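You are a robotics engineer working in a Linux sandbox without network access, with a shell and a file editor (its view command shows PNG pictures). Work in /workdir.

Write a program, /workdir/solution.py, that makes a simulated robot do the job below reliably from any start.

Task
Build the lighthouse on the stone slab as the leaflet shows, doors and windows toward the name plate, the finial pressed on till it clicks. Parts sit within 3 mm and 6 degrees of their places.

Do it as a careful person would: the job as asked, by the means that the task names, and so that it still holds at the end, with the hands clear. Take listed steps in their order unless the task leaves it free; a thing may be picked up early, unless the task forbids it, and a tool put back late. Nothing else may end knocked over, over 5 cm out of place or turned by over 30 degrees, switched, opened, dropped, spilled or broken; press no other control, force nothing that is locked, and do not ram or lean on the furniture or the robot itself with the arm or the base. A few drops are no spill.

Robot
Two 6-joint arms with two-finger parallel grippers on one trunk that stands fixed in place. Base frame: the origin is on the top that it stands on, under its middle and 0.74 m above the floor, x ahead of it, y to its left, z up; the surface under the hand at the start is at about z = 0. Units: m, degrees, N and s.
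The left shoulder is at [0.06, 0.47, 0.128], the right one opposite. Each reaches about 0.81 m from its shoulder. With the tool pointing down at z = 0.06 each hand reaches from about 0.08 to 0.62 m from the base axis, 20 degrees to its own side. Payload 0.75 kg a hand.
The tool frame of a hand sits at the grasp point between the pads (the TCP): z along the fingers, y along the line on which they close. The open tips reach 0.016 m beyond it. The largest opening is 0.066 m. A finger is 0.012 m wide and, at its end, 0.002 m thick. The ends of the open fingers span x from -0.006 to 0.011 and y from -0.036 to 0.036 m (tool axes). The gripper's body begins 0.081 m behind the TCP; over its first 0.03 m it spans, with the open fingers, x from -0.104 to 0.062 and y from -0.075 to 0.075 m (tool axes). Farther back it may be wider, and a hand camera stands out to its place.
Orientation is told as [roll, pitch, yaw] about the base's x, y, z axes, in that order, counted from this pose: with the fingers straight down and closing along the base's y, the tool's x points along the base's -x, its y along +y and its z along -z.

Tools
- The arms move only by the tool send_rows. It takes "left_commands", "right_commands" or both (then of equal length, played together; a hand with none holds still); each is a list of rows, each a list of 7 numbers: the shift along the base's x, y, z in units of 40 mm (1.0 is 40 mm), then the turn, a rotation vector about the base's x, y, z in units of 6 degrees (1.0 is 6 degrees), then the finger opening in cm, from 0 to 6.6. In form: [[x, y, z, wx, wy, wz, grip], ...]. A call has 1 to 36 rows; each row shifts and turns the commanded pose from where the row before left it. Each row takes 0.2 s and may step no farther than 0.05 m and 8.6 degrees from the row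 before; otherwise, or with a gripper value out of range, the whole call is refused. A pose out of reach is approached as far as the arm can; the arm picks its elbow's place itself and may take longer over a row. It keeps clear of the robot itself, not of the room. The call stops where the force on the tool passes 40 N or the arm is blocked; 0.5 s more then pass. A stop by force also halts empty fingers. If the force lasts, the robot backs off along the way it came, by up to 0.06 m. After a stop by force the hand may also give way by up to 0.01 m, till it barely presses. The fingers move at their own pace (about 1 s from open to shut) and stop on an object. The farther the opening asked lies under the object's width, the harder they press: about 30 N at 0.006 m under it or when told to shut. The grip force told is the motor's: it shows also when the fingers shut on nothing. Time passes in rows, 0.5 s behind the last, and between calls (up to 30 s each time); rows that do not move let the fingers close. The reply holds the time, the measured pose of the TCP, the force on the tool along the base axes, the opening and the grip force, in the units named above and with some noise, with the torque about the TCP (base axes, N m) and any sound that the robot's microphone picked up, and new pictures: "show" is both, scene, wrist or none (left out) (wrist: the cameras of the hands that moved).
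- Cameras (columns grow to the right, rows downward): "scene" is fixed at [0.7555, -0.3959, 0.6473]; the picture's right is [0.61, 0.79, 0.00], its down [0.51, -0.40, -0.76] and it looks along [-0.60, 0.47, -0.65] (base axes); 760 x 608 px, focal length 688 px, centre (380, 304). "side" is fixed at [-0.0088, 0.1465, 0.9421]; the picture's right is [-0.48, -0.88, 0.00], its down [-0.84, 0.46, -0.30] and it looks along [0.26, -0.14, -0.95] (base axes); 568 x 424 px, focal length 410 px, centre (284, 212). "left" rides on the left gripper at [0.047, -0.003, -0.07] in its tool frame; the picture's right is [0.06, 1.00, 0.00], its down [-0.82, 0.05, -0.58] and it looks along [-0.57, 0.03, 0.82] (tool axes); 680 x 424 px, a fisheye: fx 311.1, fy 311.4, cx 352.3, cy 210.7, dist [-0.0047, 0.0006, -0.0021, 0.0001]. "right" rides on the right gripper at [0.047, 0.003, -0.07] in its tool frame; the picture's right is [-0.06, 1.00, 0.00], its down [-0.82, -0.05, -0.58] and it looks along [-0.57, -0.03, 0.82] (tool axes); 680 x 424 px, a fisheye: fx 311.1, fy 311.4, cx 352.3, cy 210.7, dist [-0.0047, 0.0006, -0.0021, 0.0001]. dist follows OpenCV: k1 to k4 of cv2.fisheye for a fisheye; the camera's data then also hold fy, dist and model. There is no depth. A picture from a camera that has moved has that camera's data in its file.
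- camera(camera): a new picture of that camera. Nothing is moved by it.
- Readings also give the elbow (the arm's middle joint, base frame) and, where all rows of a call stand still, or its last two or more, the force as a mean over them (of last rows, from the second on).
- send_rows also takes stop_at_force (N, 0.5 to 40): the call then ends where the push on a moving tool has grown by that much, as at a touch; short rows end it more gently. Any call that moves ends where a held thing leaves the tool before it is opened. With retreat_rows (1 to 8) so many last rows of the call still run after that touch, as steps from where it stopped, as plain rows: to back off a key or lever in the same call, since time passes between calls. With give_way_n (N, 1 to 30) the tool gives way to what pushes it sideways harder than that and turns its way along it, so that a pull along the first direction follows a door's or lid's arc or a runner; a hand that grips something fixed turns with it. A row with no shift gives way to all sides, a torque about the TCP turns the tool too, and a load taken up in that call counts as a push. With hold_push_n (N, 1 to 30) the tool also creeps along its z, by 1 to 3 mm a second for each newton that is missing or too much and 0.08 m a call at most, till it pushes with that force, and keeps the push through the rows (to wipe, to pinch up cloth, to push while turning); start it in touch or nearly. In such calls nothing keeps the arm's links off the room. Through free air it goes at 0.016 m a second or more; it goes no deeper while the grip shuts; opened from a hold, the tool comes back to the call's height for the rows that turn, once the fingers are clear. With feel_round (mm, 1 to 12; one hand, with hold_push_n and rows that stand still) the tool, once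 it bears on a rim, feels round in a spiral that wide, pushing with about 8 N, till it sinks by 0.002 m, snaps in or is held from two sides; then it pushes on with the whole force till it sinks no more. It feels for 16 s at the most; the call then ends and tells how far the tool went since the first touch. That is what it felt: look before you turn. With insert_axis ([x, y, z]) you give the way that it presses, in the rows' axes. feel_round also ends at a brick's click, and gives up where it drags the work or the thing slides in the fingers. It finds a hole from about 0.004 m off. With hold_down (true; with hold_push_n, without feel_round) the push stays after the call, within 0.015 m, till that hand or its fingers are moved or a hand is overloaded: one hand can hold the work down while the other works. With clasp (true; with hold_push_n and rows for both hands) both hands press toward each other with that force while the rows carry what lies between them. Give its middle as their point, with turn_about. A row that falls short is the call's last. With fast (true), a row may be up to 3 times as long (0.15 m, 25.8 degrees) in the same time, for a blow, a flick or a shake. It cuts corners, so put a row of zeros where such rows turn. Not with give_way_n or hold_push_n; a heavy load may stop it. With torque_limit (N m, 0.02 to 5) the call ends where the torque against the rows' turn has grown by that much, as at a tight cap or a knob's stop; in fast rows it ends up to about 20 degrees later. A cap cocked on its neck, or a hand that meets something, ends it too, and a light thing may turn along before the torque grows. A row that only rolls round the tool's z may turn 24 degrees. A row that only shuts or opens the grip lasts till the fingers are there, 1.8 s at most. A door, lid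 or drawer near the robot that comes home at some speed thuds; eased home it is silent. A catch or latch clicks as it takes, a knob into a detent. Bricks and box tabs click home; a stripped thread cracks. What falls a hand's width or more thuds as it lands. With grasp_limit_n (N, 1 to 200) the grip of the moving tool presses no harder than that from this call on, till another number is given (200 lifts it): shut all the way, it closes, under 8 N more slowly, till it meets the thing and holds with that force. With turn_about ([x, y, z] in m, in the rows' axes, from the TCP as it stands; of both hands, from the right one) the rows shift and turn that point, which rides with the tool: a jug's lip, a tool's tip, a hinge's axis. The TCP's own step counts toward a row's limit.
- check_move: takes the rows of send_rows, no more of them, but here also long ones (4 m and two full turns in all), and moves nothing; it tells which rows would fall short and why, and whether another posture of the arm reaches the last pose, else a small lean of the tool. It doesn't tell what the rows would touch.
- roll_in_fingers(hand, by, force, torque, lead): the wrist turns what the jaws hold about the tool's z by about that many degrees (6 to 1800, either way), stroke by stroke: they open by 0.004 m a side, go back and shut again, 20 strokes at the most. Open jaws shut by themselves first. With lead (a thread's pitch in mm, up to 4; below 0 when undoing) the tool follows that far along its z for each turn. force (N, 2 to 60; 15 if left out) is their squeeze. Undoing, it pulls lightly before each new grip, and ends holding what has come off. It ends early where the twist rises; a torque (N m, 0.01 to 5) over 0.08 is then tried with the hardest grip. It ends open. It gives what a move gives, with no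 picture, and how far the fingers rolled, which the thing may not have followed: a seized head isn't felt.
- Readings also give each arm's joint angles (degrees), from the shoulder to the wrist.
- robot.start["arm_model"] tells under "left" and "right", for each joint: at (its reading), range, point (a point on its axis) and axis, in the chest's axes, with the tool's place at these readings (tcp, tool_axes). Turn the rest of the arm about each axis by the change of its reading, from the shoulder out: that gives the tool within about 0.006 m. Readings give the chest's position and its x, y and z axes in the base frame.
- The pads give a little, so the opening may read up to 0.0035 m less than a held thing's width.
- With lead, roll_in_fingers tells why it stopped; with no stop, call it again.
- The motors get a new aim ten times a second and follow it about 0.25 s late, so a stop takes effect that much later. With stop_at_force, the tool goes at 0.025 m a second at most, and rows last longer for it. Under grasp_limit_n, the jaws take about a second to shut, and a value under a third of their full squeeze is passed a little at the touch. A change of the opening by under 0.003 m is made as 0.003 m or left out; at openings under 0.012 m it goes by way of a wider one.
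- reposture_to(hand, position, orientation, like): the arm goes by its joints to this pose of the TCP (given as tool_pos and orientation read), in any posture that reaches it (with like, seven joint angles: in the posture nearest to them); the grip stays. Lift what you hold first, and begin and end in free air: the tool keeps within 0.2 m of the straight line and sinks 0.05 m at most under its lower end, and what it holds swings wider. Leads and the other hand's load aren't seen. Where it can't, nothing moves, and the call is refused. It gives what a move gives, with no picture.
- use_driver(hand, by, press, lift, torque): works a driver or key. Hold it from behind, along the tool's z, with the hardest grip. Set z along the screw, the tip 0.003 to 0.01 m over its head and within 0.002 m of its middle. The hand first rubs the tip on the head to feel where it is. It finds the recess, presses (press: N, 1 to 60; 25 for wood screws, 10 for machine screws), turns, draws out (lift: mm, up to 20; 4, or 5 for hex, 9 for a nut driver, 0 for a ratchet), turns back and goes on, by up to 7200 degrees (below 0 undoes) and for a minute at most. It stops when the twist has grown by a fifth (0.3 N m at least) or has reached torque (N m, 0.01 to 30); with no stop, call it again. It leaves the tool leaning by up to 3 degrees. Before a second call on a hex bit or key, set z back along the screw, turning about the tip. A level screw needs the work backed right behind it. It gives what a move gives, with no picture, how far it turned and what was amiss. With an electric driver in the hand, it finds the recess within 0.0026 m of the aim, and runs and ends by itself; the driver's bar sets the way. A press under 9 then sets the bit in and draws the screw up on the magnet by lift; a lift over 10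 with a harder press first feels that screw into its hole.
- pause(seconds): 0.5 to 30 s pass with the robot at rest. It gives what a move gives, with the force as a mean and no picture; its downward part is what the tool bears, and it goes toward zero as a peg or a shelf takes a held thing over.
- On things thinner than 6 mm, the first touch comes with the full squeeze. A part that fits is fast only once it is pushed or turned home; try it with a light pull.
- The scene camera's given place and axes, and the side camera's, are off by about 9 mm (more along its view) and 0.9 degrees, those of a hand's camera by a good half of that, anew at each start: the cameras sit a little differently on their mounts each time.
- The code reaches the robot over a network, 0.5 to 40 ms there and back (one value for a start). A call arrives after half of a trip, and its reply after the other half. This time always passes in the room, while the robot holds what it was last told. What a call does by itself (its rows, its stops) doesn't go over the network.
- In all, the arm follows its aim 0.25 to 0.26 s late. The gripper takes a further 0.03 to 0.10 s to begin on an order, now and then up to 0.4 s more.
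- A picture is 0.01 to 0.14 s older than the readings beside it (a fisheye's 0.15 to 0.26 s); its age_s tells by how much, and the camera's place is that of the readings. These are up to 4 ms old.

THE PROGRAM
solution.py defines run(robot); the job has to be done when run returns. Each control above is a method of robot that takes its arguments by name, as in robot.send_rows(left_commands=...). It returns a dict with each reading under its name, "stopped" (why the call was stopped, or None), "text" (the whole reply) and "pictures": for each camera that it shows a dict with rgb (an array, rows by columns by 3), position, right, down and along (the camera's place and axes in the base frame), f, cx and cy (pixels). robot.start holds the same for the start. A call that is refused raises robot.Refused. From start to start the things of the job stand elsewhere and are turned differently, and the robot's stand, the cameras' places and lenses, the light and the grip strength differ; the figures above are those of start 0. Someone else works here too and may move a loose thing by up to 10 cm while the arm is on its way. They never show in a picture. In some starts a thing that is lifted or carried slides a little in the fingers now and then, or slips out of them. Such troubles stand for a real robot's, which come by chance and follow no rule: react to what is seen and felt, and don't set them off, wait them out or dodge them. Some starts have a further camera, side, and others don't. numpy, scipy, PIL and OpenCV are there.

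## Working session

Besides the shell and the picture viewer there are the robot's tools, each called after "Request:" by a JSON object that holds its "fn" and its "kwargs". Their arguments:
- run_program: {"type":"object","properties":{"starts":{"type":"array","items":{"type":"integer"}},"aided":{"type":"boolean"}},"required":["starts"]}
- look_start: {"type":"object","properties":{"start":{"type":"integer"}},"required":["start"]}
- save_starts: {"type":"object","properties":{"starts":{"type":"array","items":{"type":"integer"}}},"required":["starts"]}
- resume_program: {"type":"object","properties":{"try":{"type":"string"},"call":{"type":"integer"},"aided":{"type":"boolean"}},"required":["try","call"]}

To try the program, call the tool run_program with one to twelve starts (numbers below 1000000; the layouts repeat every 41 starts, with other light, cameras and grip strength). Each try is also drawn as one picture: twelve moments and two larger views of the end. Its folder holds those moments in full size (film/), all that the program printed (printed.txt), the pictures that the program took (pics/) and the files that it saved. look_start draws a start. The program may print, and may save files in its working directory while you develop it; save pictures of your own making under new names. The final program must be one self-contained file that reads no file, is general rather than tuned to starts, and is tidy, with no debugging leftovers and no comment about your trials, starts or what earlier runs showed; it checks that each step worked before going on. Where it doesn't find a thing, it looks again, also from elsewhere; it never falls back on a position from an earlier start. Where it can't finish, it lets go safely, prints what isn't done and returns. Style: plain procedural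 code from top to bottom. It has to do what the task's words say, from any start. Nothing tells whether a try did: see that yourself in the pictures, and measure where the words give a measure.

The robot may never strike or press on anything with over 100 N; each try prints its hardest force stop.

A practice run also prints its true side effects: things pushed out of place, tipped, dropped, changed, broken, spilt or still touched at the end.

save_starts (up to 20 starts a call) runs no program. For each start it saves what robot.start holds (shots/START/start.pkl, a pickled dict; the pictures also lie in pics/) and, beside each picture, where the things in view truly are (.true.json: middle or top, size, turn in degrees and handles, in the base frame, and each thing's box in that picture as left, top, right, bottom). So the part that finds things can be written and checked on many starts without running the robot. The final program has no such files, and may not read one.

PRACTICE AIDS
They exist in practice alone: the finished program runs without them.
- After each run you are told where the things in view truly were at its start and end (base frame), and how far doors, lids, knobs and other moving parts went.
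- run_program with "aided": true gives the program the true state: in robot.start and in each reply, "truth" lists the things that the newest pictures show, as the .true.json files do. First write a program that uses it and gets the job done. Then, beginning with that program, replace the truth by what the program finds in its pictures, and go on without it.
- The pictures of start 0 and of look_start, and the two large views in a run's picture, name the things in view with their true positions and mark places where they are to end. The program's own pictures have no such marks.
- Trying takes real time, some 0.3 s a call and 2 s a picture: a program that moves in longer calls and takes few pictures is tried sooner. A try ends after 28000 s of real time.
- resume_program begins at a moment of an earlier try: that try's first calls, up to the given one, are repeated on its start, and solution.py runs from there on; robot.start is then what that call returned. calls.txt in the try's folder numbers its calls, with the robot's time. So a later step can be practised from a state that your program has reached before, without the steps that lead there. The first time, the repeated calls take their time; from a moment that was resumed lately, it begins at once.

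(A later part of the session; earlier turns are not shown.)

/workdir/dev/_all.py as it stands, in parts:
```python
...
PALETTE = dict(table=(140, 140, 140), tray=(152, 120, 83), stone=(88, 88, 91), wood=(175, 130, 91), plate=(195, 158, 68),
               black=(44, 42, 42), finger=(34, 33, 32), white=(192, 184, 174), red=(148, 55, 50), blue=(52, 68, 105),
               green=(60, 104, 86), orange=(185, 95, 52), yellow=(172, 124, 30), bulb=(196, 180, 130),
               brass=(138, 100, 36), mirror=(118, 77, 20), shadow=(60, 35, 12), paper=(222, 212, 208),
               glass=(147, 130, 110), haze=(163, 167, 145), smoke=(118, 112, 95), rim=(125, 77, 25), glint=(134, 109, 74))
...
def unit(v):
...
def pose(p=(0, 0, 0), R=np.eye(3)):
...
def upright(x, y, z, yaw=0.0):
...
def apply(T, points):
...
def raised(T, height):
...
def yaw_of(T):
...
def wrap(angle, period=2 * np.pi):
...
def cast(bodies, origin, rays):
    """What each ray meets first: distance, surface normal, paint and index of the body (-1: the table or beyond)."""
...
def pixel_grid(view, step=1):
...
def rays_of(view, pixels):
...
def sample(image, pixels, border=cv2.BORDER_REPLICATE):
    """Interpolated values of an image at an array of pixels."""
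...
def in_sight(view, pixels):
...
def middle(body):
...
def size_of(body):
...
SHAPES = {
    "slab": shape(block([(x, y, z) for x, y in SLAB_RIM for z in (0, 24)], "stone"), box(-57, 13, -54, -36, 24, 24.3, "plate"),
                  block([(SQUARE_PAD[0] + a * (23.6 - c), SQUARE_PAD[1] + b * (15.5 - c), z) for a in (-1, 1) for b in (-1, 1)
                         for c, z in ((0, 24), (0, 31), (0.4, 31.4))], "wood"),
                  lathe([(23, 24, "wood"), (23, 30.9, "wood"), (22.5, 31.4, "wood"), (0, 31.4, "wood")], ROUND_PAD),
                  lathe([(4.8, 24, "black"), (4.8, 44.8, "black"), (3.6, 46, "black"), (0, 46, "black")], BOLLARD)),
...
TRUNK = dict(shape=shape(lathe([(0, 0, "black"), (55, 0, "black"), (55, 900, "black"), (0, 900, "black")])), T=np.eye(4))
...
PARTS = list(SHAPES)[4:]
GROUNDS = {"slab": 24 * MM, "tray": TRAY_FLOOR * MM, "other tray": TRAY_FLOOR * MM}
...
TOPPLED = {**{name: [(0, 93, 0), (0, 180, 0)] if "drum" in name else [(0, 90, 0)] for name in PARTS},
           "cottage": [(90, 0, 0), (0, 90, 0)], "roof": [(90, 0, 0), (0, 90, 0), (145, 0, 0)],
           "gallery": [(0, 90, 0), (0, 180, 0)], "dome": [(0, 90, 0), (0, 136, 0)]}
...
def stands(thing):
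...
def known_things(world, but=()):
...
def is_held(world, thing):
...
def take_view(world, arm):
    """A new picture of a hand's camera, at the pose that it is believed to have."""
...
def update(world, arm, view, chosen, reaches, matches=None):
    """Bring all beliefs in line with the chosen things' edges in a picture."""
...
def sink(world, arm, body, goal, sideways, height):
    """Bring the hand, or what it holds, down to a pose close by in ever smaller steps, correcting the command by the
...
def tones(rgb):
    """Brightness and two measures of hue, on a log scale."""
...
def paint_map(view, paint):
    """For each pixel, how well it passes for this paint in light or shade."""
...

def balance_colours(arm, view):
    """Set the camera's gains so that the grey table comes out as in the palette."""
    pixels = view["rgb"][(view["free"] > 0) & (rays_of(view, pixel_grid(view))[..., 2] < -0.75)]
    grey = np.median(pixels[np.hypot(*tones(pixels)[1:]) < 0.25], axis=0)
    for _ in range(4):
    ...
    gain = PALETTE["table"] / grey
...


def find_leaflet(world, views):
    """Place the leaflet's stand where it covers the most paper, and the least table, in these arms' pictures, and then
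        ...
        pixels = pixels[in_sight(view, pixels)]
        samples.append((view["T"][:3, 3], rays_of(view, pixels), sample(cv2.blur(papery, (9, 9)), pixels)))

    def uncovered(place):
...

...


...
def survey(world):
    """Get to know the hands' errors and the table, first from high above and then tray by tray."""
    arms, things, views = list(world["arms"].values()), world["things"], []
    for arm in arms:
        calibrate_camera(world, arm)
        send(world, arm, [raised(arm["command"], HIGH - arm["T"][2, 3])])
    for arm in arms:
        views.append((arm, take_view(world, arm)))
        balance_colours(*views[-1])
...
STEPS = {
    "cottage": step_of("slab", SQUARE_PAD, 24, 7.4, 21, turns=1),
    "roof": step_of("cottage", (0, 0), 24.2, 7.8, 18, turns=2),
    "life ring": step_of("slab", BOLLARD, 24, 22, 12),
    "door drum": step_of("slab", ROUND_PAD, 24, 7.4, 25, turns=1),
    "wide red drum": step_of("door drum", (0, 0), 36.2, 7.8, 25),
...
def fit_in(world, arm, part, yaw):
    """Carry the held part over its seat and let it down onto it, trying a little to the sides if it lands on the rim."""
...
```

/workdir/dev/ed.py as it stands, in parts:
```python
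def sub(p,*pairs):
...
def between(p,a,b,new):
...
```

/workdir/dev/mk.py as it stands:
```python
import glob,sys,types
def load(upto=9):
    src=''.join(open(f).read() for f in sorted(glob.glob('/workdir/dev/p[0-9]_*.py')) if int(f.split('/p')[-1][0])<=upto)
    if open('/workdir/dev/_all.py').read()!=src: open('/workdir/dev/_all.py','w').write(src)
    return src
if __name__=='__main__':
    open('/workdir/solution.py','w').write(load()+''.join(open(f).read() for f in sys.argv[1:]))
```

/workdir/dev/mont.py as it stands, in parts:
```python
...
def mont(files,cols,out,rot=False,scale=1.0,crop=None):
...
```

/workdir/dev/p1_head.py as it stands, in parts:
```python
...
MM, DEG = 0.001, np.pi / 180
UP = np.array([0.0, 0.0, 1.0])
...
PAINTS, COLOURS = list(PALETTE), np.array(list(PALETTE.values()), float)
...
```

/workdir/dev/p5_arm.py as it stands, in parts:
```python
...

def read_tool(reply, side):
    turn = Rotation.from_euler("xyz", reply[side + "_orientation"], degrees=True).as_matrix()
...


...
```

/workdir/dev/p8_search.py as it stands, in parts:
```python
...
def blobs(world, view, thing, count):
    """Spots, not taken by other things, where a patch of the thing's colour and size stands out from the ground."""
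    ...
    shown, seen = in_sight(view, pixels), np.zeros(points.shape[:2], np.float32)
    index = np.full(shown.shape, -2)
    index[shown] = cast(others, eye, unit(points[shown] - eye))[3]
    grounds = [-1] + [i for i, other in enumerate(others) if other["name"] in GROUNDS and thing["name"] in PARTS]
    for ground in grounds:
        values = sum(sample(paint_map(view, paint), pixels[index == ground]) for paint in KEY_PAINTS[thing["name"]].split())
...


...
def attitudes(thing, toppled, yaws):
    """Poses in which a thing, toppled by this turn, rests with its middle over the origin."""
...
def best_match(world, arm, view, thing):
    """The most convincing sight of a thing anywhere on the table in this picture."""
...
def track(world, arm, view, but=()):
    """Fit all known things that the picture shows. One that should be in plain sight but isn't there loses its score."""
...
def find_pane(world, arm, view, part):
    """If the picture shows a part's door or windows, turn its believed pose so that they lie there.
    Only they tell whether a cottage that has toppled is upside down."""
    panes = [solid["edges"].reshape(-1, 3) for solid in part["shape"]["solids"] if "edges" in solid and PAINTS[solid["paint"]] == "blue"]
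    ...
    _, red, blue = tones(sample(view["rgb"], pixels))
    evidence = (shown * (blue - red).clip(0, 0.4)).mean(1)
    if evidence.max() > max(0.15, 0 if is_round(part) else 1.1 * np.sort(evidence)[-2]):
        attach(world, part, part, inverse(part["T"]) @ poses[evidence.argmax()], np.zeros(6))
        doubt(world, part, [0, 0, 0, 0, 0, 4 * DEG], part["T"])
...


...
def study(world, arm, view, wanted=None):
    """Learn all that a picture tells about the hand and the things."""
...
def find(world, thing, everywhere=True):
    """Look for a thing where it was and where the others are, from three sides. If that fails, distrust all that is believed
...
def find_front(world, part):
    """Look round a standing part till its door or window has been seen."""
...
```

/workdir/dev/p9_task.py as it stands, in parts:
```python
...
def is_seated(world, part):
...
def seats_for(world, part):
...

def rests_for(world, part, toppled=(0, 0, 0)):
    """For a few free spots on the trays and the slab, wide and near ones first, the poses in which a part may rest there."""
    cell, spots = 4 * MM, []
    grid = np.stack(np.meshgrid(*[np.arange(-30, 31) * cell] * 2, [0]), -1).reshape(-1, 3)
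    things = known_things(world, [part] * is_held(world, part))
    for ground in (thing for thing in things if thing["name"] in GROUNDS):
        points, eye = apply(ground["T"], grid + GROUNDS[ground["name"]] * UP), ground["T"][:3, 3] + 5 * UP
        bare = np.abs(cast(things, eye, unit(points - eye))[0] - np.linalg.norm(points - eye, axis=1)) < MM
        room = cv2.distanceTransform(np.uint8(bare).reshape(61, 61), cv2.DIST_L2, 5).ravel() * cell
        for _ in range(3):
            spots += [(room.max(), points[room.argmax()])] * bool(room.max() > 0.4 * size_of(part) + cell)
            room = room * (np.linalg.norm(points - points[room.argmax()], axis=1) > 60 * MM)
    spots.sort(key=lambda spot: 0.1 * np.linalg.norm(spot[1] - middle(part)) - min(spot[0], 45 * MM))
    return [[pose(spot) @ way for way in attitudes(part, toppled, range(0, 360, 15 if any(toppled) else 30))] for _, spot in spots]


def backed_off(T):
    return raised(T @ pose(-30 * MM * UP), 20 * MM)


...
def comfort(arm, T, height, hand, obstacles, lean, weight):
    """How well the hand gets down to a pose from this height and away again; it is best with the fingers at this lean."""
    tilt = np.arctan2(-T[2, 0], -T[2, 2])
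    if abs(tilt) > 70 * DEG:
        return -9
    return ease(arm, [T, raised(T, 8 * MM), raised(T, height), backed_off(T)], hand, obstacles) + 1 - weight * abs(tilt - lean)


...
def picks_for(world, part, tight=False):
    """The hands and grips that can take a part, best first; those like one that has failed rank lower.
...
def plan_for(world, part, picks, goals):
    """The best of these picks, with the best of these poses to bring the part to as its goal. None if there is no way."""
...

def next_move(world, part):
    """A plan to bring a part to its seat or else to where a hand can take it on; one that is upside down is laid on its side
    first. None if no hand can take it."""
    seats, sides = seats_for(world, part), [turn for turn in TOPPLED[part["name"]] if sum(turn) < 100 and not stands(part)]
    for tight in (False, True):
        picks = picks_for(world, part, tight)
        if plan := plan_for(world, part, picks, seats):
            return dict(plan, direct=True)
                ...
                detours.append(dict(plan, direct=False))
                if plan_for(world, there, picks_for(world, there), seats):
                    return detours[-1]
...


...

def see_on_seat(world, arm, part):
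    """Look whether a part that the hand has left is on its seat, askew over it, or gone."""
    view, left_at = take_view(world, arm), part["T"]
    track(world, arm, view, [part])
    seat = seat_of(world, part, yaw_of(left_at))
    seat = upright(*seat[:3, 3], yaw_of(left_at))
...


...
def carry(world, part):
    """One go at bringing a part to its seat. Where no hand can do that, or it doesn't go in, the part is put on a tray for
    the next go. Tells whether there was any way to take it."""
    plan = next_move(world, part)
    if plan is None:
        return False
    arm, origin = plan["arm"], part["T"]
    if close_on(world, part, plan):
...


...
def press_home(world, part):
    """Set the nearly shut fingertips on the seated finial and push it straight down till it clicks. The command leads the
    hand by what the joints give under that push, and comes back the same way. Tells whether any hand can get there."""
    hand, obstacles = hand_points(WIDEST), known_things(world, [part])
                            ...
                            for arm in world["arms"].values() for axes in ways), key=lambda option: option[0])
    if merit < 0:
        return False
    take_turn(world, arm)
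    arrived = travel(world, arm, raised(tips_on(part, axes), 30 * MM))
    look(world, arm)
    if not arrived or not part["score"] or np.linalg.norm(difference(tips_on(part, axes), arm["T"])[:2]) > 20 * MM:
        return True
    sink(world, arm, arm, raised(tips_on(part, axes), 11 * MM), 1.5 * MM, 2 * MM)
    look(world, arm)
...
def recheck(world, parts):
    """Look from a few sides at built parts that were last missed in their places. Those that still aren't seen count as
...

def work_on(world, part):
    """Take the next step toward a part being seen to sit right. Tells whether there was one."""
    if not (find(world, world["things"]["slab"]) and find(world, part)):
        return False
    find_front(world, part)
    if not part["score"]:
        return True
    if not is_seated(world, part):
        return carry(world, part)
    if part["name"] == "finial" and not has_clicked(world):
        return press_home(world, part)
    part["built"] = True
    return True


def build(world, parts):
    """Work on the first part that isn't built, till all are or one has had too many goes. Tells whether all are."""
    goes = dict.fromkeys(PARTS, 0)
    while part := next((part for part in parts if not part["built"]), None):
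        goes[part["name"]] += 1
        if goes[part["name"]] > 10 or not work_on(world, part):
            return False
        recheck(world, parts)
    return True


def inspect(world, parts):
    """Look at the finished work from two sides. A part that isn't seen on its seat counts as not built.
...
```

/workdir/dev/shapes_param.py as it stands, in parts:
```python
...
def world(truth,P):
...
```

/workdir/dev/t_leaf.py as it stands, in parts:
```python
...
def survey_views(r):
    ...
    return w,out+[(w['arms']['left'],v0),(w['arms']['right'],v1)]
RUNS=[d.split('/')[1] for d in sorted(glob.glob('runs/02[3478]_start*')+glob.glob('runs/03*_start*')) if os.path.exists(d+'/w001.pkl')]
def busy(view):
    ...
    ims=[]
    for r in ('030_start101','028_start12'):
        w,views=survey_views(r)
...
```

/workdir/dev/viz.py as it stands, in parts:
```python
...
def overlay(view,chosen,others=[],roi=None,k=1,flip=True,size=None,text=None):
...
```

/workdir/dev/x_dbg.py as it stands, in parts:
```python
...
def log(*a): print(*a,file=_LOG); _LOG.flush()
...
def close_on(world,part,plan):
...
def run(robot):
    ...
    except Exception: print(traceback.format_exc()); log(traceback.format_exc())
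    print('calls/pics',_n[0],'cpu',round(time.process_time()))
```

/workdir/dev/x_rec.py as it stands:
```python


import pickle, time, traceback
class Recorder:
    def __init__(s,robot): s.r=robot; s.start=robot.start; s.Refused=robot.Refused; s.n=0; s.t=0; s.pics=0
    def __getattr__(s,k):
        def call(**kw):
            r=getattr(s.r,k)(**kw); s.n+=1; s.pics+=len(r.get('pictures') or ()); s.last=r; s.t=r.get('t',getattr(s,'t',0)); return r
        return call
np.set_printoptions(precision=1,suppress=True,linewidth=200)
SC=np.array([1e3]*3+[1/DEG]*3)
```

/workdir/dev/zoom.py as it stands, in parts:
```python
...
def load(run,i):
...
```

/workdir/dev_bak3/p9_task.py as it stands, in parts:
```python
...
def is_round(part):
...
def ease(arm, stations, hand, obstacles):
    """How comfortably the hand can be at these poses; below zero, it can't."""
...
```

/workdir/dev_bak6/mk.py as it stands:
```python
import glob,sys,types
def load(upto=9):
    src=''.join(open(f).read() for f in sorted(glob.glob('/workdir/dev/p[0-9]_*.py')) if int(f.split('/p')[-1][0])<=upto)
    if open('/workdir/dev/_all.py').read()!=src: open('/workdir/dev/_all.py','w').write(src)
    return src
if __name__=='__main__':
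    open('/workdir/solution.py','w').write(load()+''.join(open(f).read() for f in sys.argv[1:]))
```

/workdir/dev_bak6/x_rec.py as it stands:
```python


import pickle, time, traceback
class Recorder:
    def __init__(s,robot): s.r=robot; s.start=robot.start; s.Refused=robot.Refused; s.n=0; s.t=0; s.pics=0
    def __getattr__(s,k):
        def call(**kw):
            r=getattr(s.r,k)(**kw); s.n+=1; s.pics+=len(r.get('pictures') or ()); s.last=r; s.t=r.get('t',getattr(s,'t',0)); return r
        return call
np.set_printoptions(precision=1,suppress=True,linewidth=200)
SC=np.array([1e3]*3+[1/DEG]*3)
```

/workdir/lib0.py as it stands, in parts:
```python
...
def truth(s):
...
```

View /workdir/v/a.jpg

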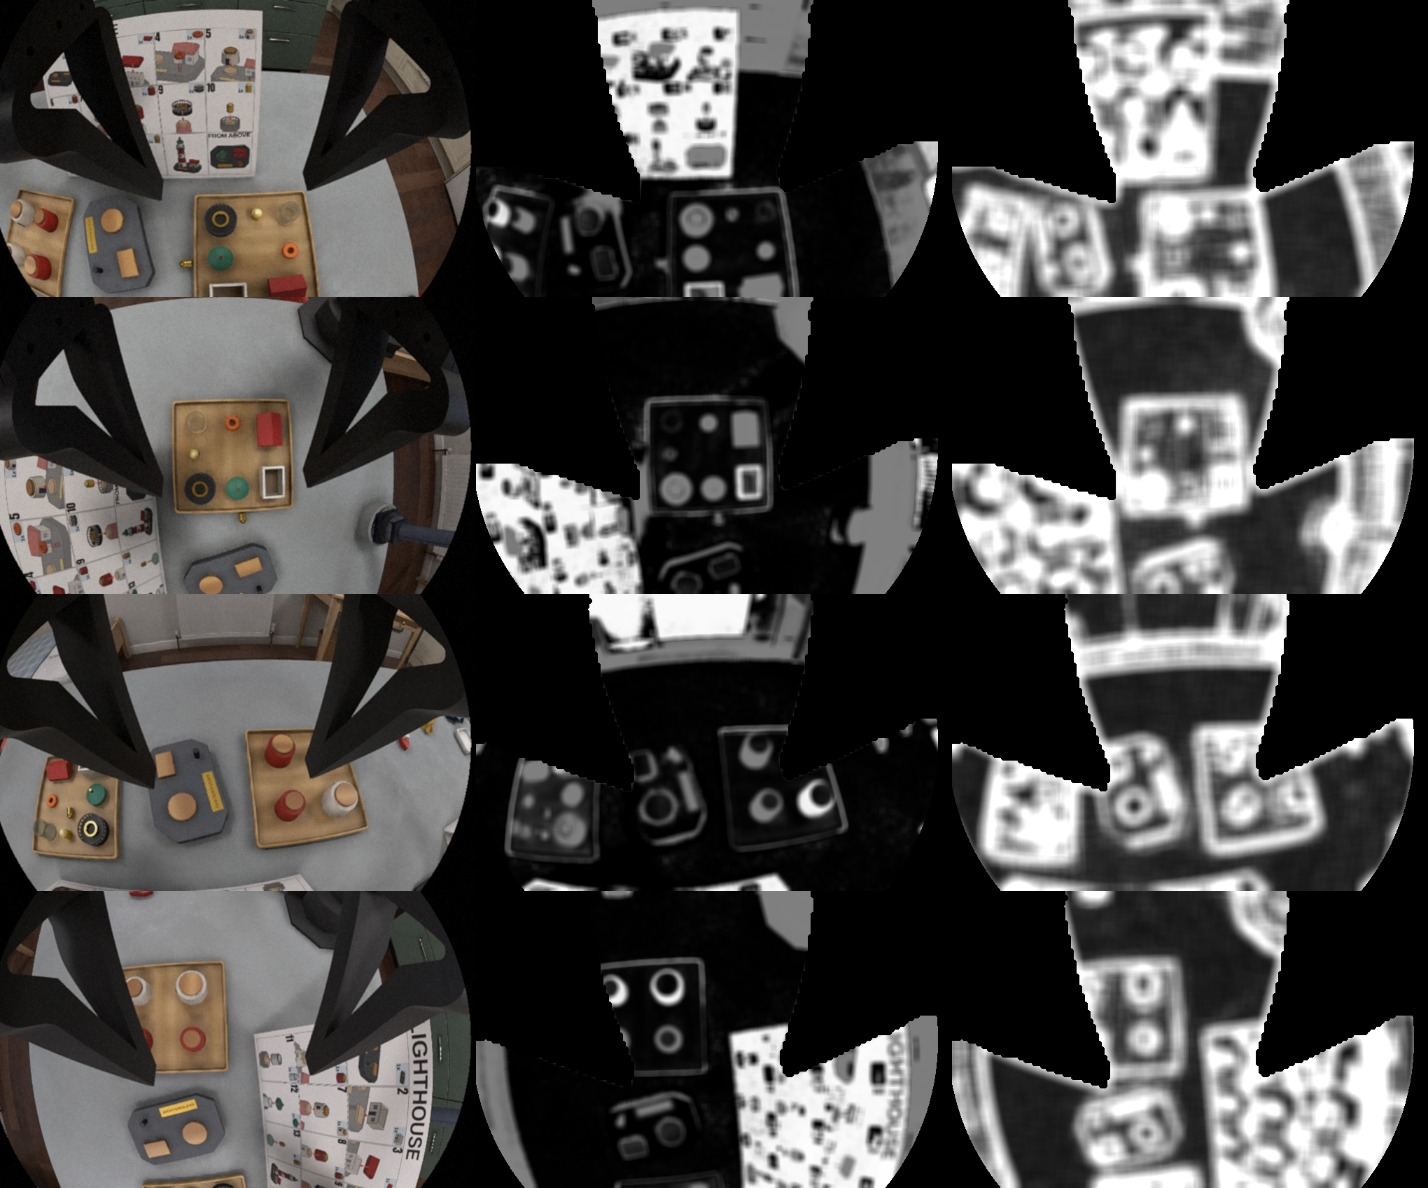

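```bash
cd /workdir/dev && export OMP_NUM_THREADS=1 && python3 - <<'E'
from t_leaf import *
ims=[]
w,views=survey_views('030_start101')
for arm,v in views[0::2]:
    p=np.tanh(8 * (paint_map(v, "paper") - paint_map(v, "table"))) - paint_map(v, "tray")
    g=lambda x: np.uint8(np.repeat((x*v['free']).clip(0,255)[::-1,::-1,None],3,2))
    ims+=[overlay(v,[]),g(128+127*cv2.blur(p,(9,9))),g(busy(v)*255/.04)]
mont([cv2.resize(i,None,fx=.7,fy=.7) for i in ims],3,'/workdir/v/a.jpg')
find_leaflet(w,views); print(w['things']['leaflet']['T'][:3,3]*1e3,yaw_of(w['things']['leaflet']['T'])/DEG)
for arm,v in views[:2]:
    a=dict(gain=1.0); v=dict(v); balance_colours(a,v); print(a['gain']*100)
E
```

```text
[577.5  26.7  -0. ] -90.80441418262247
[104.6 105.6 107. ]
[97.9 96.7 97.7]
```

View /workdir/v/a.jpg

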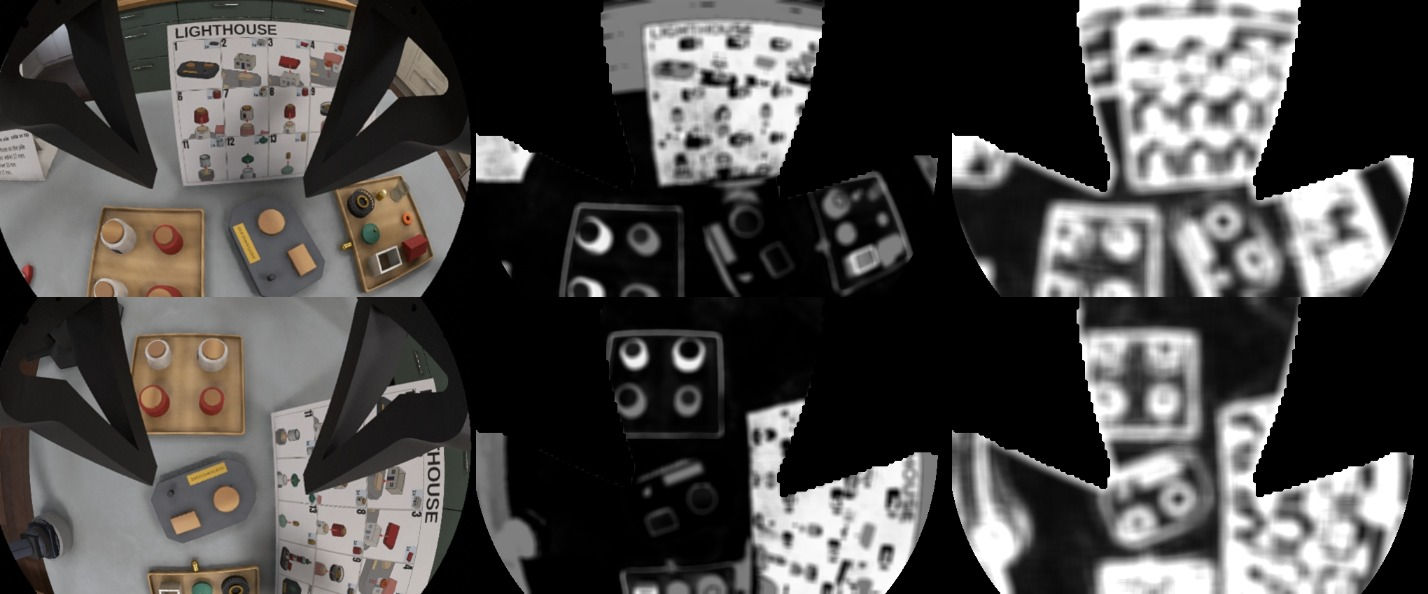

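```bash
cd /workdir/dev && export OMP_NUM_THREADS=1 && python3 - <<'E'
from t_leaf import *
import _all, scipy.optimize as so
for rebal in (0,1):
  for seed in range(3):
    w,views=survey_views('030_start101')
    if rebal:
        for arm,v in views[:2]: balance_colours(dict(gain=1.0),v)
    def de(*a,**k):
        r=so.differential_evolution(*a,**dict(k,seed=seed)); print(f'({r.x[0]*1e3:.0f} {r.x[1]*1e3:.0f} {r.x[2]/DEG:.0f}: {-r.fun:.0f} n{r.nfev})',end=' '); return r
    _all.differential_evolution=de
    find_leaflet(w,views); print(rebal,w['things']['leaflet']['T'][:2,3]*1e3,round(yaw_of(w['things']['leaflet']['T'])/DEG))
E
```

```text
(652 -36 -57: 651 n660) (614 31 95: 695 n630) (641 31 237: 669 n780) (593 25 272: 773 n540) 0 [577.5  26.7] -91
(633 0 -57: 656 n750) (617 31 94: 695 n510) (641 32 237: 669 n720) (592 26 271: 774 n720) 0 [577.5  26.7] -91
(631 -4 -57: 653 n660) (616 31 93: 696 n660) (642 31 237: 667 n690) (602 28 268: 772 n570) 0 [577.5  26.7] -91
(663 -58 -57: 525 n870) (655 6 75: 498 n600) (685 6 225: 522 n540) (651 -65 296: 527 n570) 1 [651.1 -65.3] -64
(664 -58 -56: 525 n840) (655 6 75: 498 n690) (679 15 236: 525 n540) (602 26 268: 550 n690) 1 [577.5  26.7] -91
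(657 -64 -57: 524 n810) (654 -1 74: 496 n750) (704 -48 163: 490 n750) (602 26 267: 549 n900) 1 [577.5  26.7] -91
```

```bash
cd /workdir/dev && export OMP_NUM_THREADS=1 && python3 - <<'E'
from ed import *
between('p8_search.py','def balance_colours','def find_leaflet','''def balance_colours(arm, views):
    """Set the camera's gains so that the smooth grey table in the last of its pictures comes out as in the palette."""
    view = views[-1]
    light, red, blue = tones(cv2.GaussianBlur(view["rgb"], (0, 0), 1))
    texture = cv2.blur(np.abs(light - cv2.GaussianBlur(light, (0, 0), 3)), (21, 21))
    grey = (view["free"] > 0) & (rays_of(view, pixel_grid(view))[..., 2] < -0.75) & (np.hypot(red, blue) < 0.25)
    arm["gain"] = PALETTE["table"] / np.median(view["rgb"][grey & (texture < np.quantile(texture[grey], 0.3))], axis=0)
    for view in views:
        view["rgb"] = np.float32(view["rgb"] * arm["gain"])


''')
sub('p8_search.py',('''        samples.append((view["T"][:3, 3], rays_of(view, pixels), sample(cv2.blur(papery, (9, 9)), pixels)))
''','''        papery = cv2.morphologyEx(cv2.blur(papery, (5, 5)), cv2.MORPH_CLOSE, np.ones((25, 25))) - 0.3
        samples.append((view["T"][:3, 3], rays_of(view, pixels), sample(papery, pixels)))
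'''),('''    for arm in arms:
        views.append((arm, take_view(world, arm)))
        balance_colours(*views[-1])
''','''    views = [(arm, take_view(world, arm)) for arm in arms]
'''),('''    arms, things, views = list(world["arms"].values()), world["things"], []
''','''    arms, things = list(world["arms"].values()), world["things"]
'''),('''    for arm in arms:
        view = take_view(world, arm)
        views.append((arm, view))
        balance_colours(arm, view)
''','''    for arm, first in views[:2]:
        view = take_view(world, arm)
        views.append((arm, view))
        balance_colours(arm, [first, view])
'''))
E
cat ed.py; python3 - <<'E'
from t_leaf import *
import _all, scipy.optimize as so
for r in RUNS:
    w,views=survey_views(r); s=int(r.split('start')[1])%41
    t=[t for t in lib0.truth(s).values() if 'leaflet' in t['name']][0]
    out=r
    for k in (0,1):
        arm=views[k][0]; g=arm['gain']
        for _,v in views[k::2]: v['rgb']=np.float32(v['rgb']/g)
        balance_colours(arm,[v for _,v in views[k::2]]); out+=f" {(arm['gain']/g*100).round().astype(int)}"
    res=[]
    def de(*a,**k):
        res.append(so.differential_evolution(*a,**k)); return res[-1]
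    _all.differential_evolution=de
    find_leaflet(w,views); T=w['things']['leaflet']['T']; res.sort(key=lambda r:r.fun)
    print(out,[round(-r.fun) for r in res[:2]],((res[0].x[:2]-t['centre'][:2])*1e3).round(),round(wrap(res[0].x[2]/DEG-t['yaw'],360)),((T[:2,3]-t['centre'][:2])*1e3).round(),round(wrap(yaw_of(T)/DEG-t['yaw'],360)))
E
```

```text
def sub(p,*pairs):
    s=open(p).read()
    for a,b in pairs:
        assert s.count(a)==1,(p,a,s.count(a)); s=s.replace(a,b)
    open(p,'w').write(s)
def between(p,a,b,new):
    s=open(p).read(); i=s.index(a); j=s.index(b,i) if b else len(s); open(p,'w').write(s[:i]+new+s[j:])Traceback (most recent call last):
  File "<stdin>", line 4, in <module>
  File "/workdir/dev/t_leaf.py", line 12, in survey_views
    tool=vs[0]['T']@inverse(vs[1]['T'])@arm['tool']; v=vs[0]
         ~~^^^
IndexError: list index out of range
```

```bash
cd /workdir/dev && export OMP_NUM_THREADS=1 && sed -i "s|if os.path.exists(d+'/w001.pkl')\]|if os.path.exists(d+'/w001.pkl') and len(glob.glob(d+'/pics/*.png'))>8]|" t_leaf.py && cat > t_leaf2.py <<'E'
from t_leaf import *
import _all, scipy.optimize as so
for r in RUNS:
    w,views=survey_views(r); s=int(r.split('start')[1])%41
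    t=[t for t in lib0.truth(s).values() if 'leaflet' in t['name']][0]
    out=r
    for k in (0,1):
        arm=views[k][0]; g=arm['gain']
        for _,v in views[k::2]: v['rgb']=np.float32(v['rgb']/g)
        balance_colours(arm,[v for _,v in views[k::2]]); out+=f" {(arm['gain']/g*100).round().astype(int)}"
    res=[]
    def de(*a,**k):
        res.append(so.differential_evolution(*a,**k)); return res[-1]
    _all.differential_evolution=de
    find_leaflet(w,views); T=w['things']['leaflet']['T']; res.sort(key=lambda r:r.fun)
    print(out,[round(-r.fun) for r in res[:2]],((res[0].x[:2]-t['centre'][:2])*1e3).round(),round(wrap(res[0].x[2]/DEG-t['yaw'],360)),((T[:2,3]-t['centre'][:2])*1e3).round(),round(wrap(yaw_of(T)/DEG-t['yaw'],360)))
E
python3 t_leaf2.py; df -h /workdir | tail -1
```

```text
024_start10 [100  99  99] [98 98 98] [982, 858] [ 8. -2.] 0 [ 3. -8.] 0
024_start11 [99 99 98] [98 98 97] [1026, 813] [13.  1.] 2 [6. 2.] 2
024_start12 [97 97 97] [97 97 96] [389, 310] [-4.  2.] 1 [-1.  1.] 1
024_start3 [99 99 99] [98 97 97] [934, 786] [ 9. -2.] 2 [-4.  5.] 0
024_start4 [99 99 99] [95 95 94] [993, 895] [10. -3.] 0 [ 5. -2.] 0
024_start6 [100  99  99] [97 97 95] [968, 850] [ 8. -6.] -2 [ 4. -5.] -3
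024_start8 [99 99 99] [97 97 95] [913, 831] [6. 4.] 2 [-2.  5.] 3
024_start9 [99 99 99] [97 97 97] [950, 840] [12. -0.] -1 [5. 4.] 1
027_start1013 [99 99 99] [92 90 90] [961, 858] [8. 1.] 2 [2. 0.] 0
027_start12 [97 97 96] [99 99 98] [495, 409] [-5. -1.] 0 [-1. -0.] 0
027_start2014 [101 100 100] [97 95 95] [903, 828] [ 9. -1.] 0 [ 0. -0.] 1
027_start3028 [101 100 100] [98 97 97] [911, 834] [6. 3.] 1 [ 7. 10.] 1
027_start4 [99 99 99] [96 96 95] [1002, 903] [10. -3.] -1 [ 5. -2.] 0
027_start4021 [99 99 99] [85 83 83] [727, 637] [17.  1.] 0 [-4.  5.] 0
027_start5019 [99 98 98] [93 92 92] [985, 908] [10.  1.] 1 [5. 3.] 0
027_start6020 [97 95 96] [97 97 96] [991, 815] [10. -1.] -3 [-0. -5.] 0
028_start1013 [99 99 99] [92 90 89] [955, 850] [6. 1.] 0 [ 1. -1.] 0
028_start12 [97 97 96] [99 99 98] [481, 408] [-12.  -4.] 5 [-1. -1.] 0
030_start101 [99 98 99] [96 96 95] [914, 828] [15. -1.] 1 [ 1. -2.] -1
030_start7023 [96 96 96] [99 99 99] [558, 429] [-4. -3.] 0 [-1. -2.] 0
030_start8031 [99 99 98] [98 97 98] [918, 849] [ 7. -0.] 0 [  4. -12.] -1
030_start9015 [99 99 99] [97 97 97] [971, 895] [ 9. -2.] 0 [ 2. -2.] -1
/dev/vda        252G  9.0G   73G  12% /
```

```bash
cd /workdir/dev && export OMP_NUM_THREADS=1 && python3 - <<'E'
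from t_leaf import *
def g_of(view,q):
    light, red, blue = tones(cv2.GaussianBlur(view["rgb"], (0, 0), 1))
    texture = cv2.blur(np.abs(light - cv2.GaussianBlur(light, (0, 0), 3)), (21, 21))
    grey = (view["free"] > 0) & (rays_of(view, pixel_grid(view))[..., 2] < -0.75) & (np.hypot(red, blue) < 0.25)
    return PALETTE["table"] / np.median(view["rgb"][grey & (texture < np.quantile(texture[grey], q))], axis=0)
def tray_col(w,v):
    px=pixel_grid(v,4).reshape(-1,2); px=px[in_sight(v,px)]
    d,n,p,i=cast(known_things(w),v['T'][:3,3],rays_of(v,px))
    return np.median(sample(v['rgb'],px[p==PAINTS.index('tray')]),axis=0)
R=[]
for r in RUNS:
    for i in (0,1):
        w,arm,v=load(r,i); c=tray_col(w,v)
        R.append([np.array(tones(c*g)) for g in (1,g_of(v,.3),g_of(v,.55),g_of(v,.7))])
R=np.array(R); np.set_printoptions(precision=3)
print(np.array(tones(PALETTE['tray'])))
for k in (0,1): print(R[k::2].mean(0)); print(R[k::2].std(0)); print(R[k::2,:,0].min(0),R[k::2,:,0].max(0))
E
```

```text
[ 4.829  0.22  -0.335]
[[ 4.815  0.217 -0.269]
 [ 4.801  0.221 -0.271]
 [ 4.821  0.221 -0.271]
 [ 4.832  0.22  -0.27 ]]
[[0.028 0.008 0.01 ]
 [0.031 0.006 0.01 ]
 [0.029 0.007 0.011]
 [0.029 0.007 0.011]]
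[4.788 4.772 4.791 4.797] [4.91  4.904 4.917 4.921]
[[ 4.702  0.233 -0.294]
 [ 4.66   0.237 -0.295]
 [ 4.702  0.237 -0.294]
 [ 4.726  0.237 -0.294]]
[[0.057 0.008 0.013]
 [0.066 0.01  0.013]
 [0.052 0.01  0.011]
 [0.045 0.01  0.01 ]]
[4.643 4.589 4.652 4.668] [4.863 4.832 4.854 4.86 ]
```

```bash
cd /workdir/dev && export OMP_NUM_THREADS=1 && python3 - <<'E'
from ed import *
sub('p8_search.py',("texture[grey], 0.3)","texture[grey], 0.6)"),
('''    index = np.full(shown.shape, -2)
    index[shown] = cast(others, eye, unit(points[shown] - eye))[3]
''','''    index = np.full(shown.shape, -2)
    paint, met = cast(others, eye, unit(points[shown] - eye))[2:]
    index[shown] = np.where(paint == PAINTS.index("plate"), -3, met)
'''),
('''    """If the picture shows a part's door or windows, turn its believed pose so that they lie there.
    Only they tell whether a cottage that has toppled is upside down."""''','''    """If the picture shows a part's door or windows, or the cottage's bare back, turn its believed pose to agree.
    Only they tell whether a cottage that has toppled is upside down."""'''),
('''    evidence = (shown * (blue - red).clip(0, 0.4)).mean(1)
    if evidence.max() > max(0.15, 0 if is_round(part) else 1.1 * np.sort(evidence)[-2]):
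''','''    evidence = (shown * ((blue - red).clip(0, 0.4) - 0.06)).mean(1)
    if evidence.max() > (0.11 if is_round(part) else np.sort(evidence)[-2] + 0.035):
'''))
sub('p5_arm.py',('''def read_tool(''','''def tilt_of(T):
    return np.arctan2(-T[2, 0], -T[2, 2])


def read_tool('''))
between('p9_task.py','def rests_for','def backed_off','''def rests_for(world, part, toppled=(0, 0, 0)):
    """For a few free spots on the trays, on the slab and round it, wide and near ones first, the poses in which a part
    may rest there."""
    cell, spots = 4 * MM, []
    grid = np.stack(np.meshgrid(*[np.arange(-40, 41) * cell] * 2, [0]), -1).reshape(-1, 3)
    things = known_things(world, [part] * is_held(world, part))
    grounds = [(thing, GROUNDS[thing["name"]]) for thing in things if thing["name"] in GROUNDS]
    for ground, level in grounds + [(world["things"]["slab"], 0)]:
        points, eye = apply(ground["T"], grid) * [1, 1, 0] + level * UP, ground["T"][:3, 3] + 5 * UP
        bare = np.abs(cast(things + [TRUNK], eye, unit(points - eye))[0] - np.linalg.norm(points - eye, axis=1)) < 2.5 * MM
        room = cv2.distanceTransform(np.pad(np.uint8(bare).reshape(81, 81), 1), cv2.DIST_L2, 5)[1:-1, 1:-1].ravel() * cell
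        for _ in range(3):
            spots += [(room.max(), points[room.argmax()])] * bool(room.max() > 0.4 * size_of(part) + cell)
            room = room * (np.linalg.norm(points - points[room.argmax()], axis=1) > 60 * MM)
    spots.sort(key=lambda spot: 0.1 * np.linalg.norm(spot[1] - middle(part)) - min(spot[0], 45 * MM))
    return [[pose(spot) @ way for way in attitudes(part, toppled, range(0, 360, 15 if any(toppled) else 30))] for _, spot in spots]


''')
sub('p9_task.py',('''    tilt = np.arctan2(-T[2, 0], -T[2, 2])
    if abs(tilt) > 70 * DEG:
        return -9
    return ease(arm, [T, raised(T, 8 * MM), raised(T, height), backed_off(T)], hand, obstacles) + 1 - weight * abs(tilt - lean)
''','''    if abs(tilt_of(T)) > 70 * DEG:
        return -9
    return ease(arm, [T, raised(T, 8 * MM), raised(T, height), backed_off(T)], hand, obstacles) + 1 - weight * abs(tilt_of(T) - lean)
'''),('''def next_move(world, part):''','''def plan_to_seat(world, part, picks):
    """The best plan to seat a part, among the picks that let the hand's camera look down on the seat."""
    return plan_for(world, part, [pick for pick in picks if tilt_of(pick["grip"]) < 61 * DEG], seats_for(world, part))


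def next_move(world, part):'''),
('''    seats, sides = seats_for(world, part), [turn for turn in TOPPLED[part["name"]] if sum(turn) < 100 and not stands(part)]
''','''    sides = [turn for turn in TOPPLED[part["name"]] if sum(turn) < 100 and not stands(part)]
'''),("if plan := plan_for(world, part, picks, seats):","if plan := plan_to_seat(world, part, picks):"),
("if plan_for(world, there, picks_for(world, there), seats):","if plan_to_seat(world, there, picks_for(world, there)):"),
('''    """One go at bringing a part to its seat. Where no hand can do that, or it doesn't go in, the part is put on a tray for
    the next go. Tells whether there was any way to take it."""
    plan = next_move(world, part)
    if plan is None:
        return False
''','''    """One go at bringing a part to its seat. Where no hand can do that, or it doesn't go in, the part is put down for
    the next go. One that no hand can take is looked for anew."""
    plan = next_move(world, part)
    if plan is None:
        part.update(known=False, score=0)
        return
'''),('''            see_on_seat(world, arm, part)
    return True


def has_clicked''','''            see_on_seat(world, arm, part)


def has_clicked'''),
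(" and comes back the same way. Tells whether any hand can get there."," and comes back the same way."),
('''    if merit < 0:
        return False
    take_turn''','''    if merit < 0:
        return
    take_turn'''),('''> 20 * MM:
        return True
    sink(''','''> 20 * MM:
        return
    sink('''),('''    see_on_seat(world, arm, part)
    return True


# ---''','''    see_on_seat(world, arm, part)


# ---'''))
between('p9_task.py','def work_on','def inspect','''def work_on(world, part):
    """Take the next step toward a part that has been found being seen to sit right."""
    find_front(world, part)
    if not part["score"]:
        return
    if not is_seated(world, part):
        carry(world, part)
    elif part["name"] == "finial" and not has_clicked(world):
        press_home(world, part)
    else:
        part["built"] = True


def build(world, parts):
    """Work on the first part that isn't built, till all are, or one can't be found or has had too many goes.
    Tells whether all are built."""
    goes = dict.fromkeys(PARTS, 0)
    while part := next((part for part in parts if not part["built"]), None):
        goes[part["name"]] += 1
        if goes[part["name"]] > 14 or not find(world, world["things"]["slab"]) or not find(world, part):
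            return False
        work_on(world, part)
        recheck(world, parts)
    return True


''')
E
python3 - <<'E'
from zoom import *
import time
for i in (2,5,6,7,8,9,10):
    w,arm,v=load('030_start7023',i); study(w,arm,v); p=w['things']['cottage']; print(i,p['faced'],round(yaw_of(p['T'])/DEG))
p['T']=upright(*p['T'][:3,3],-86*DEG); t0=time.time(); m=next_move(w,p); print(m['direct'],m['goal'][:3,3]*1e3,time.time()-t0)
for i in (209,210,212):
    w,arm,v=load('030_start9015',i); p=w['things']['finial']; p.update(known=False,score=0); track(w,arm,v); m=best_match(w,arm,v,p); print(i,m['score'],m.get('support'),middle(m)*1e3 if m['score'] else '',np.array(blobs(w,v,p,4))*1e3)
E
```

```text
2 True 94
5 True 94
6 True 94
7 True 94
8 True 94
9 False -86
10 True 94
False [323.  43.   0.] 1.7240800857543945
209 0.24839749327595498 0.3698054604456292 [323.6 -46.3   7.1] [[ 325.5  -46. ]
 [ 395.5  395. ]
 [ 395.5 -259.5]
 [ 308.  -266.5]]
210 0.25868389914237094 0.3403735515031197 [ 222.9 -270.3   14.6] [[ 392.  -259.5]
 [ 346.5 -263. ]
 [ 255.5 -270. ]
 [ 227.5 -270. ]]
212 0.2891232842987516 0.37803918180229185 [324.1 -46.1   7. ] [[ 318.5  -46. ]
 [ 255.5 -266.5]
 [ 224.  -270. ]
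 [ 199.5  370.5]]
```

```bash
cd /workdir && cat > dev/sd.sh <<'E'
#!/bin/bash
for d in /workdir/runs/$1*; do echo "== ${d##*/}"; grep -v '^      s' $d/log.txt | awk '/^  V[0-9]/{v=$1} {print v,$0}' | grep -v 'travel.*True\|look_at\|  V[0-9].*[^]] [0-9.]*s$' | sed 's/  */ /g; s/V[0-9]* [lr] t.*\[.LOST/LOST/; s/ q\[.*//; s/ w[0-9]* open[0-9]*//; s/\.[0-9]\([] ]\)/\1/g' | sed -n '/SURVEY/,$p' | grep -v 'next_move.*tilt\|carry.*None\|see_on_seat\|close_on.*True\|DROPPED\|travel\|fit_in.*False w0\|fit_in.*True\|set_down\|heard: \(thud\|snap\)\|PLAN.*pick \([0-9]*\) place \1 to[^d]*$' | cut -c1-${2:-110} | head -${3:-60}; done
E
chmod +x dev/sd.sh; dev/sd.sh 030_start8031
```

```text
== 030_start8031grep: Invalid back reference
```

```bash
cd /workdir && sed -i 's/heard: \\(thud\\|snap\\)/heard: [ts][hn]/' dev/sd.sh && dev/sd.sh 030_start8031; python3 dev/mk.py dev/x_rec.py dev/x_dbg.py dev/x_drop.py; python3 -c "
print([(l,[s for s in range(10000+100*l,10000+100*l+41) if s%41==l][0]) for l in range(41)])"
```

```text
== 030_start8031
V3 SURVEY leaflet [ 4. 10.] -0.9;
V11 carry cottage => True 14.5s
V11 adopt roof 0.74>0.67 [ 246 -186 20] up1 err[-1 -3 -0] tilt0
V11 !! MOVED roof [ 256. -213. 21.] [ 248. -183. 21.] tilt 0 since V 11
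V12 close_on roof => False 1.7s
V12 carry roof => True 2.1s
V19 carry roof => True 10.3s
V26 carry life ring => True 11.1s
V29 !! TESTDROP door drum [362. 196 83]
V29 !! MOVED narrow red drum [366. 252. 27.] [367. 256. 27.] tilt 0 since V 29
V30 carry door drum => True 11.4s
V34 adopt door drum 0.00>0.54 [357 205 35] up0 err[ 2 -1 0] tilt19
V36 PLAN door drum left 5 pick 40 place 21 to [330 93 24] 
V43 carry door drum => True 15.7s
V47 !! TESTDROP wide red drum [277 212 87]
V47 adopt wide red drum 0.00>0.61 [278 212 27. ] up1 err[ 2 -0 -0. ] tilt0
V48 carry wide red drum => True 9.2s
V55 carry wide red drum => True 15.6s
V58 !! TESTDROP window drum [267 302 90]
V58 adopt window drum 0.00>0.61 [291 313 27. ] up1 err[ 4 -1 -0. ] tilt0
V59 carry window drum => True 9.4s
V67 carry window drum => True 14.4s
V74 carry narrow red drum => True 8.8s
V77 !! TESTDROP gallery [381 -99 173]
V78 carry gallery => True 17.2s
V78 adopt gallery 0.00>0.46 [380 -99 16] up1 err[-0 -2 -0] tilt0
V86 carry gallery => True 22.8s
V93 carry lamp => True 12.3s
V96 !! TESTDROP lantern [ 385 -222 252]
V97 carry lantern => True 18.1s
V98 adopt lantern 0.00>0.39 [ 313 -173 22] up-0 err[-1 -2 -0] tilt90
V99 PLAN lantern right 5 pick -45 place 46 to [330 93. 181] 
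V101 !! SLID lantern [ 1 0 -0 2 -5 0]
V106 carry lantern => True 56.5s
V109 !! TESTDROP dome [296 -63 216]
V109 !! c 739 ['left SHORT: row 3 (row 3: the arm is stretched; short by 0.003 m and 0 degrees)']
V110 carry dome => True 9.8s
V110 adopt dome 0.00>0.55 [296 -74 16] up-0 err[-1 5 -9] tilt33
V111 PLAN dome right 5 pick 0 place 53 to [ 361 -151 26. ] detour up-0.8>0.0
V115 LOST lantern'] 2.3s
V116 carry dome => True 19.7s
V117 PLAN dome right 4 pick 25 place -69 to [330 92 209] 
V117 adopt dome 0.69>0.50 [ 358 -145 26. ] up0 err[-0 -1 -0. ] tilt90
V118 close_on dome => False 3.7s
V118 carry dome => True 5.1s
V118 PLAN dome right 5 pick -40 place 50 to [330 92 209] 
V125 carry dome => True 21.0s
V125 PLAN finial right 5 pick -35 place 51 to [330 92 236] 
V128 !! TESTDROP finial [ 332 -108 300]
V128 !! c 862 ['right SHORT: row 3 (row 3: joint 5 at its end (1 is at the shoulder); short by 0.011 m and 0 d
V129 carry finial => True 14.6s
V129 adopt finial 0.00>0.40 [275 91 31. ] up0 err[136 130 24. ] tilt85
V130 PLAN finial left 5 pick 45 place 45 to [358 273 12. ] detour up0.0>0.0
V131 LOST finial'] 4.1s
V131 close_on finial => False 5.7s
V131 carry finial => True 13.6s
V131 adopt finial 0.25>0.65 [138 -39 7] up0 err[-0 -0 0] tilt85
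V132 PLAN finial left 5 pick -40 place 49 to [329 94 236] 
V137 !! SLID finial [ 5 1 0 2 -12 -0. ]
V137 !! MOVED dome [328. 94. 227.] [332. 96. 227.] tilt 0 since V 137
[(0, 10004), (1, 10128), (2, 10211), (3, 10335), (4, 10418), (5, 10501), (6, 10625), (7, 10708), (8, 10832), (9, 10915), (10, 11039), (11, 11122), (12, 11205), (13, 11329), (14, 11412), (15, 11536), (16, 11619), (17, 11702), (18, 11826), (19, 11909), (20, 12033), (21, 12116), (22, 12240), (23, 12323), (24, 12406), (25, 12530), (26, 12613), (27, 12737), (28, 12820), (29, 12903), (30, 13027), (31, 13110), (32, 13234), (33, 13317), (34, 13400), (35, 13524), (36, 13607), (37, 13731), (38, 13814), (39, 13938), (40, 14021)]
```

```bash
cd /workdir && sed -i 's/carry.\*None/carry/' dev/sd.sh && python3 - <<'E'
import sys; sys.path.insert(0,'dev')
from ed import *
import os; os.chdir('dev')
sub('x_dbg.py',('''    print('calls/pics',_n[0],'cpu',round(time.process_time()))
''','''    print('pics',_n[0],'cpu',round(time.process_time()),_verdict())
def _verdict():
    if not all(n in _TRUTH for n in PARTS+['slab']): return ''
    s=_TRUTH['slab']; P={'slab':upright(*s['centre'][:2],0,s['yaw']*DEG)}; off=[]; yaw=[]
    for n,st in STEPS.items():
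        P[n]=P[st['base']]@st['seat']; t=_TRUTH[n]; e=(middle(dict(T=P[n],shape=SHAPES[n]))-t['centre'])*1e3
        off.append((round(float(np.linalg.norm(e)),1),n))
        if st['turns']: yaw.append((abs(wrap(t['yaw']-s['yaw'],360/st['turns'])),n))
    return f"worst {max(off)} {max(yaw)} tilt {max(_TRUTH[n]['tilt'] for n in PARTS)}"
'''))
E
python3 dev/mk.py dev/x_rec.py dev/x_dbg.py dev/x_drop.py
```

```text
(no output)
```

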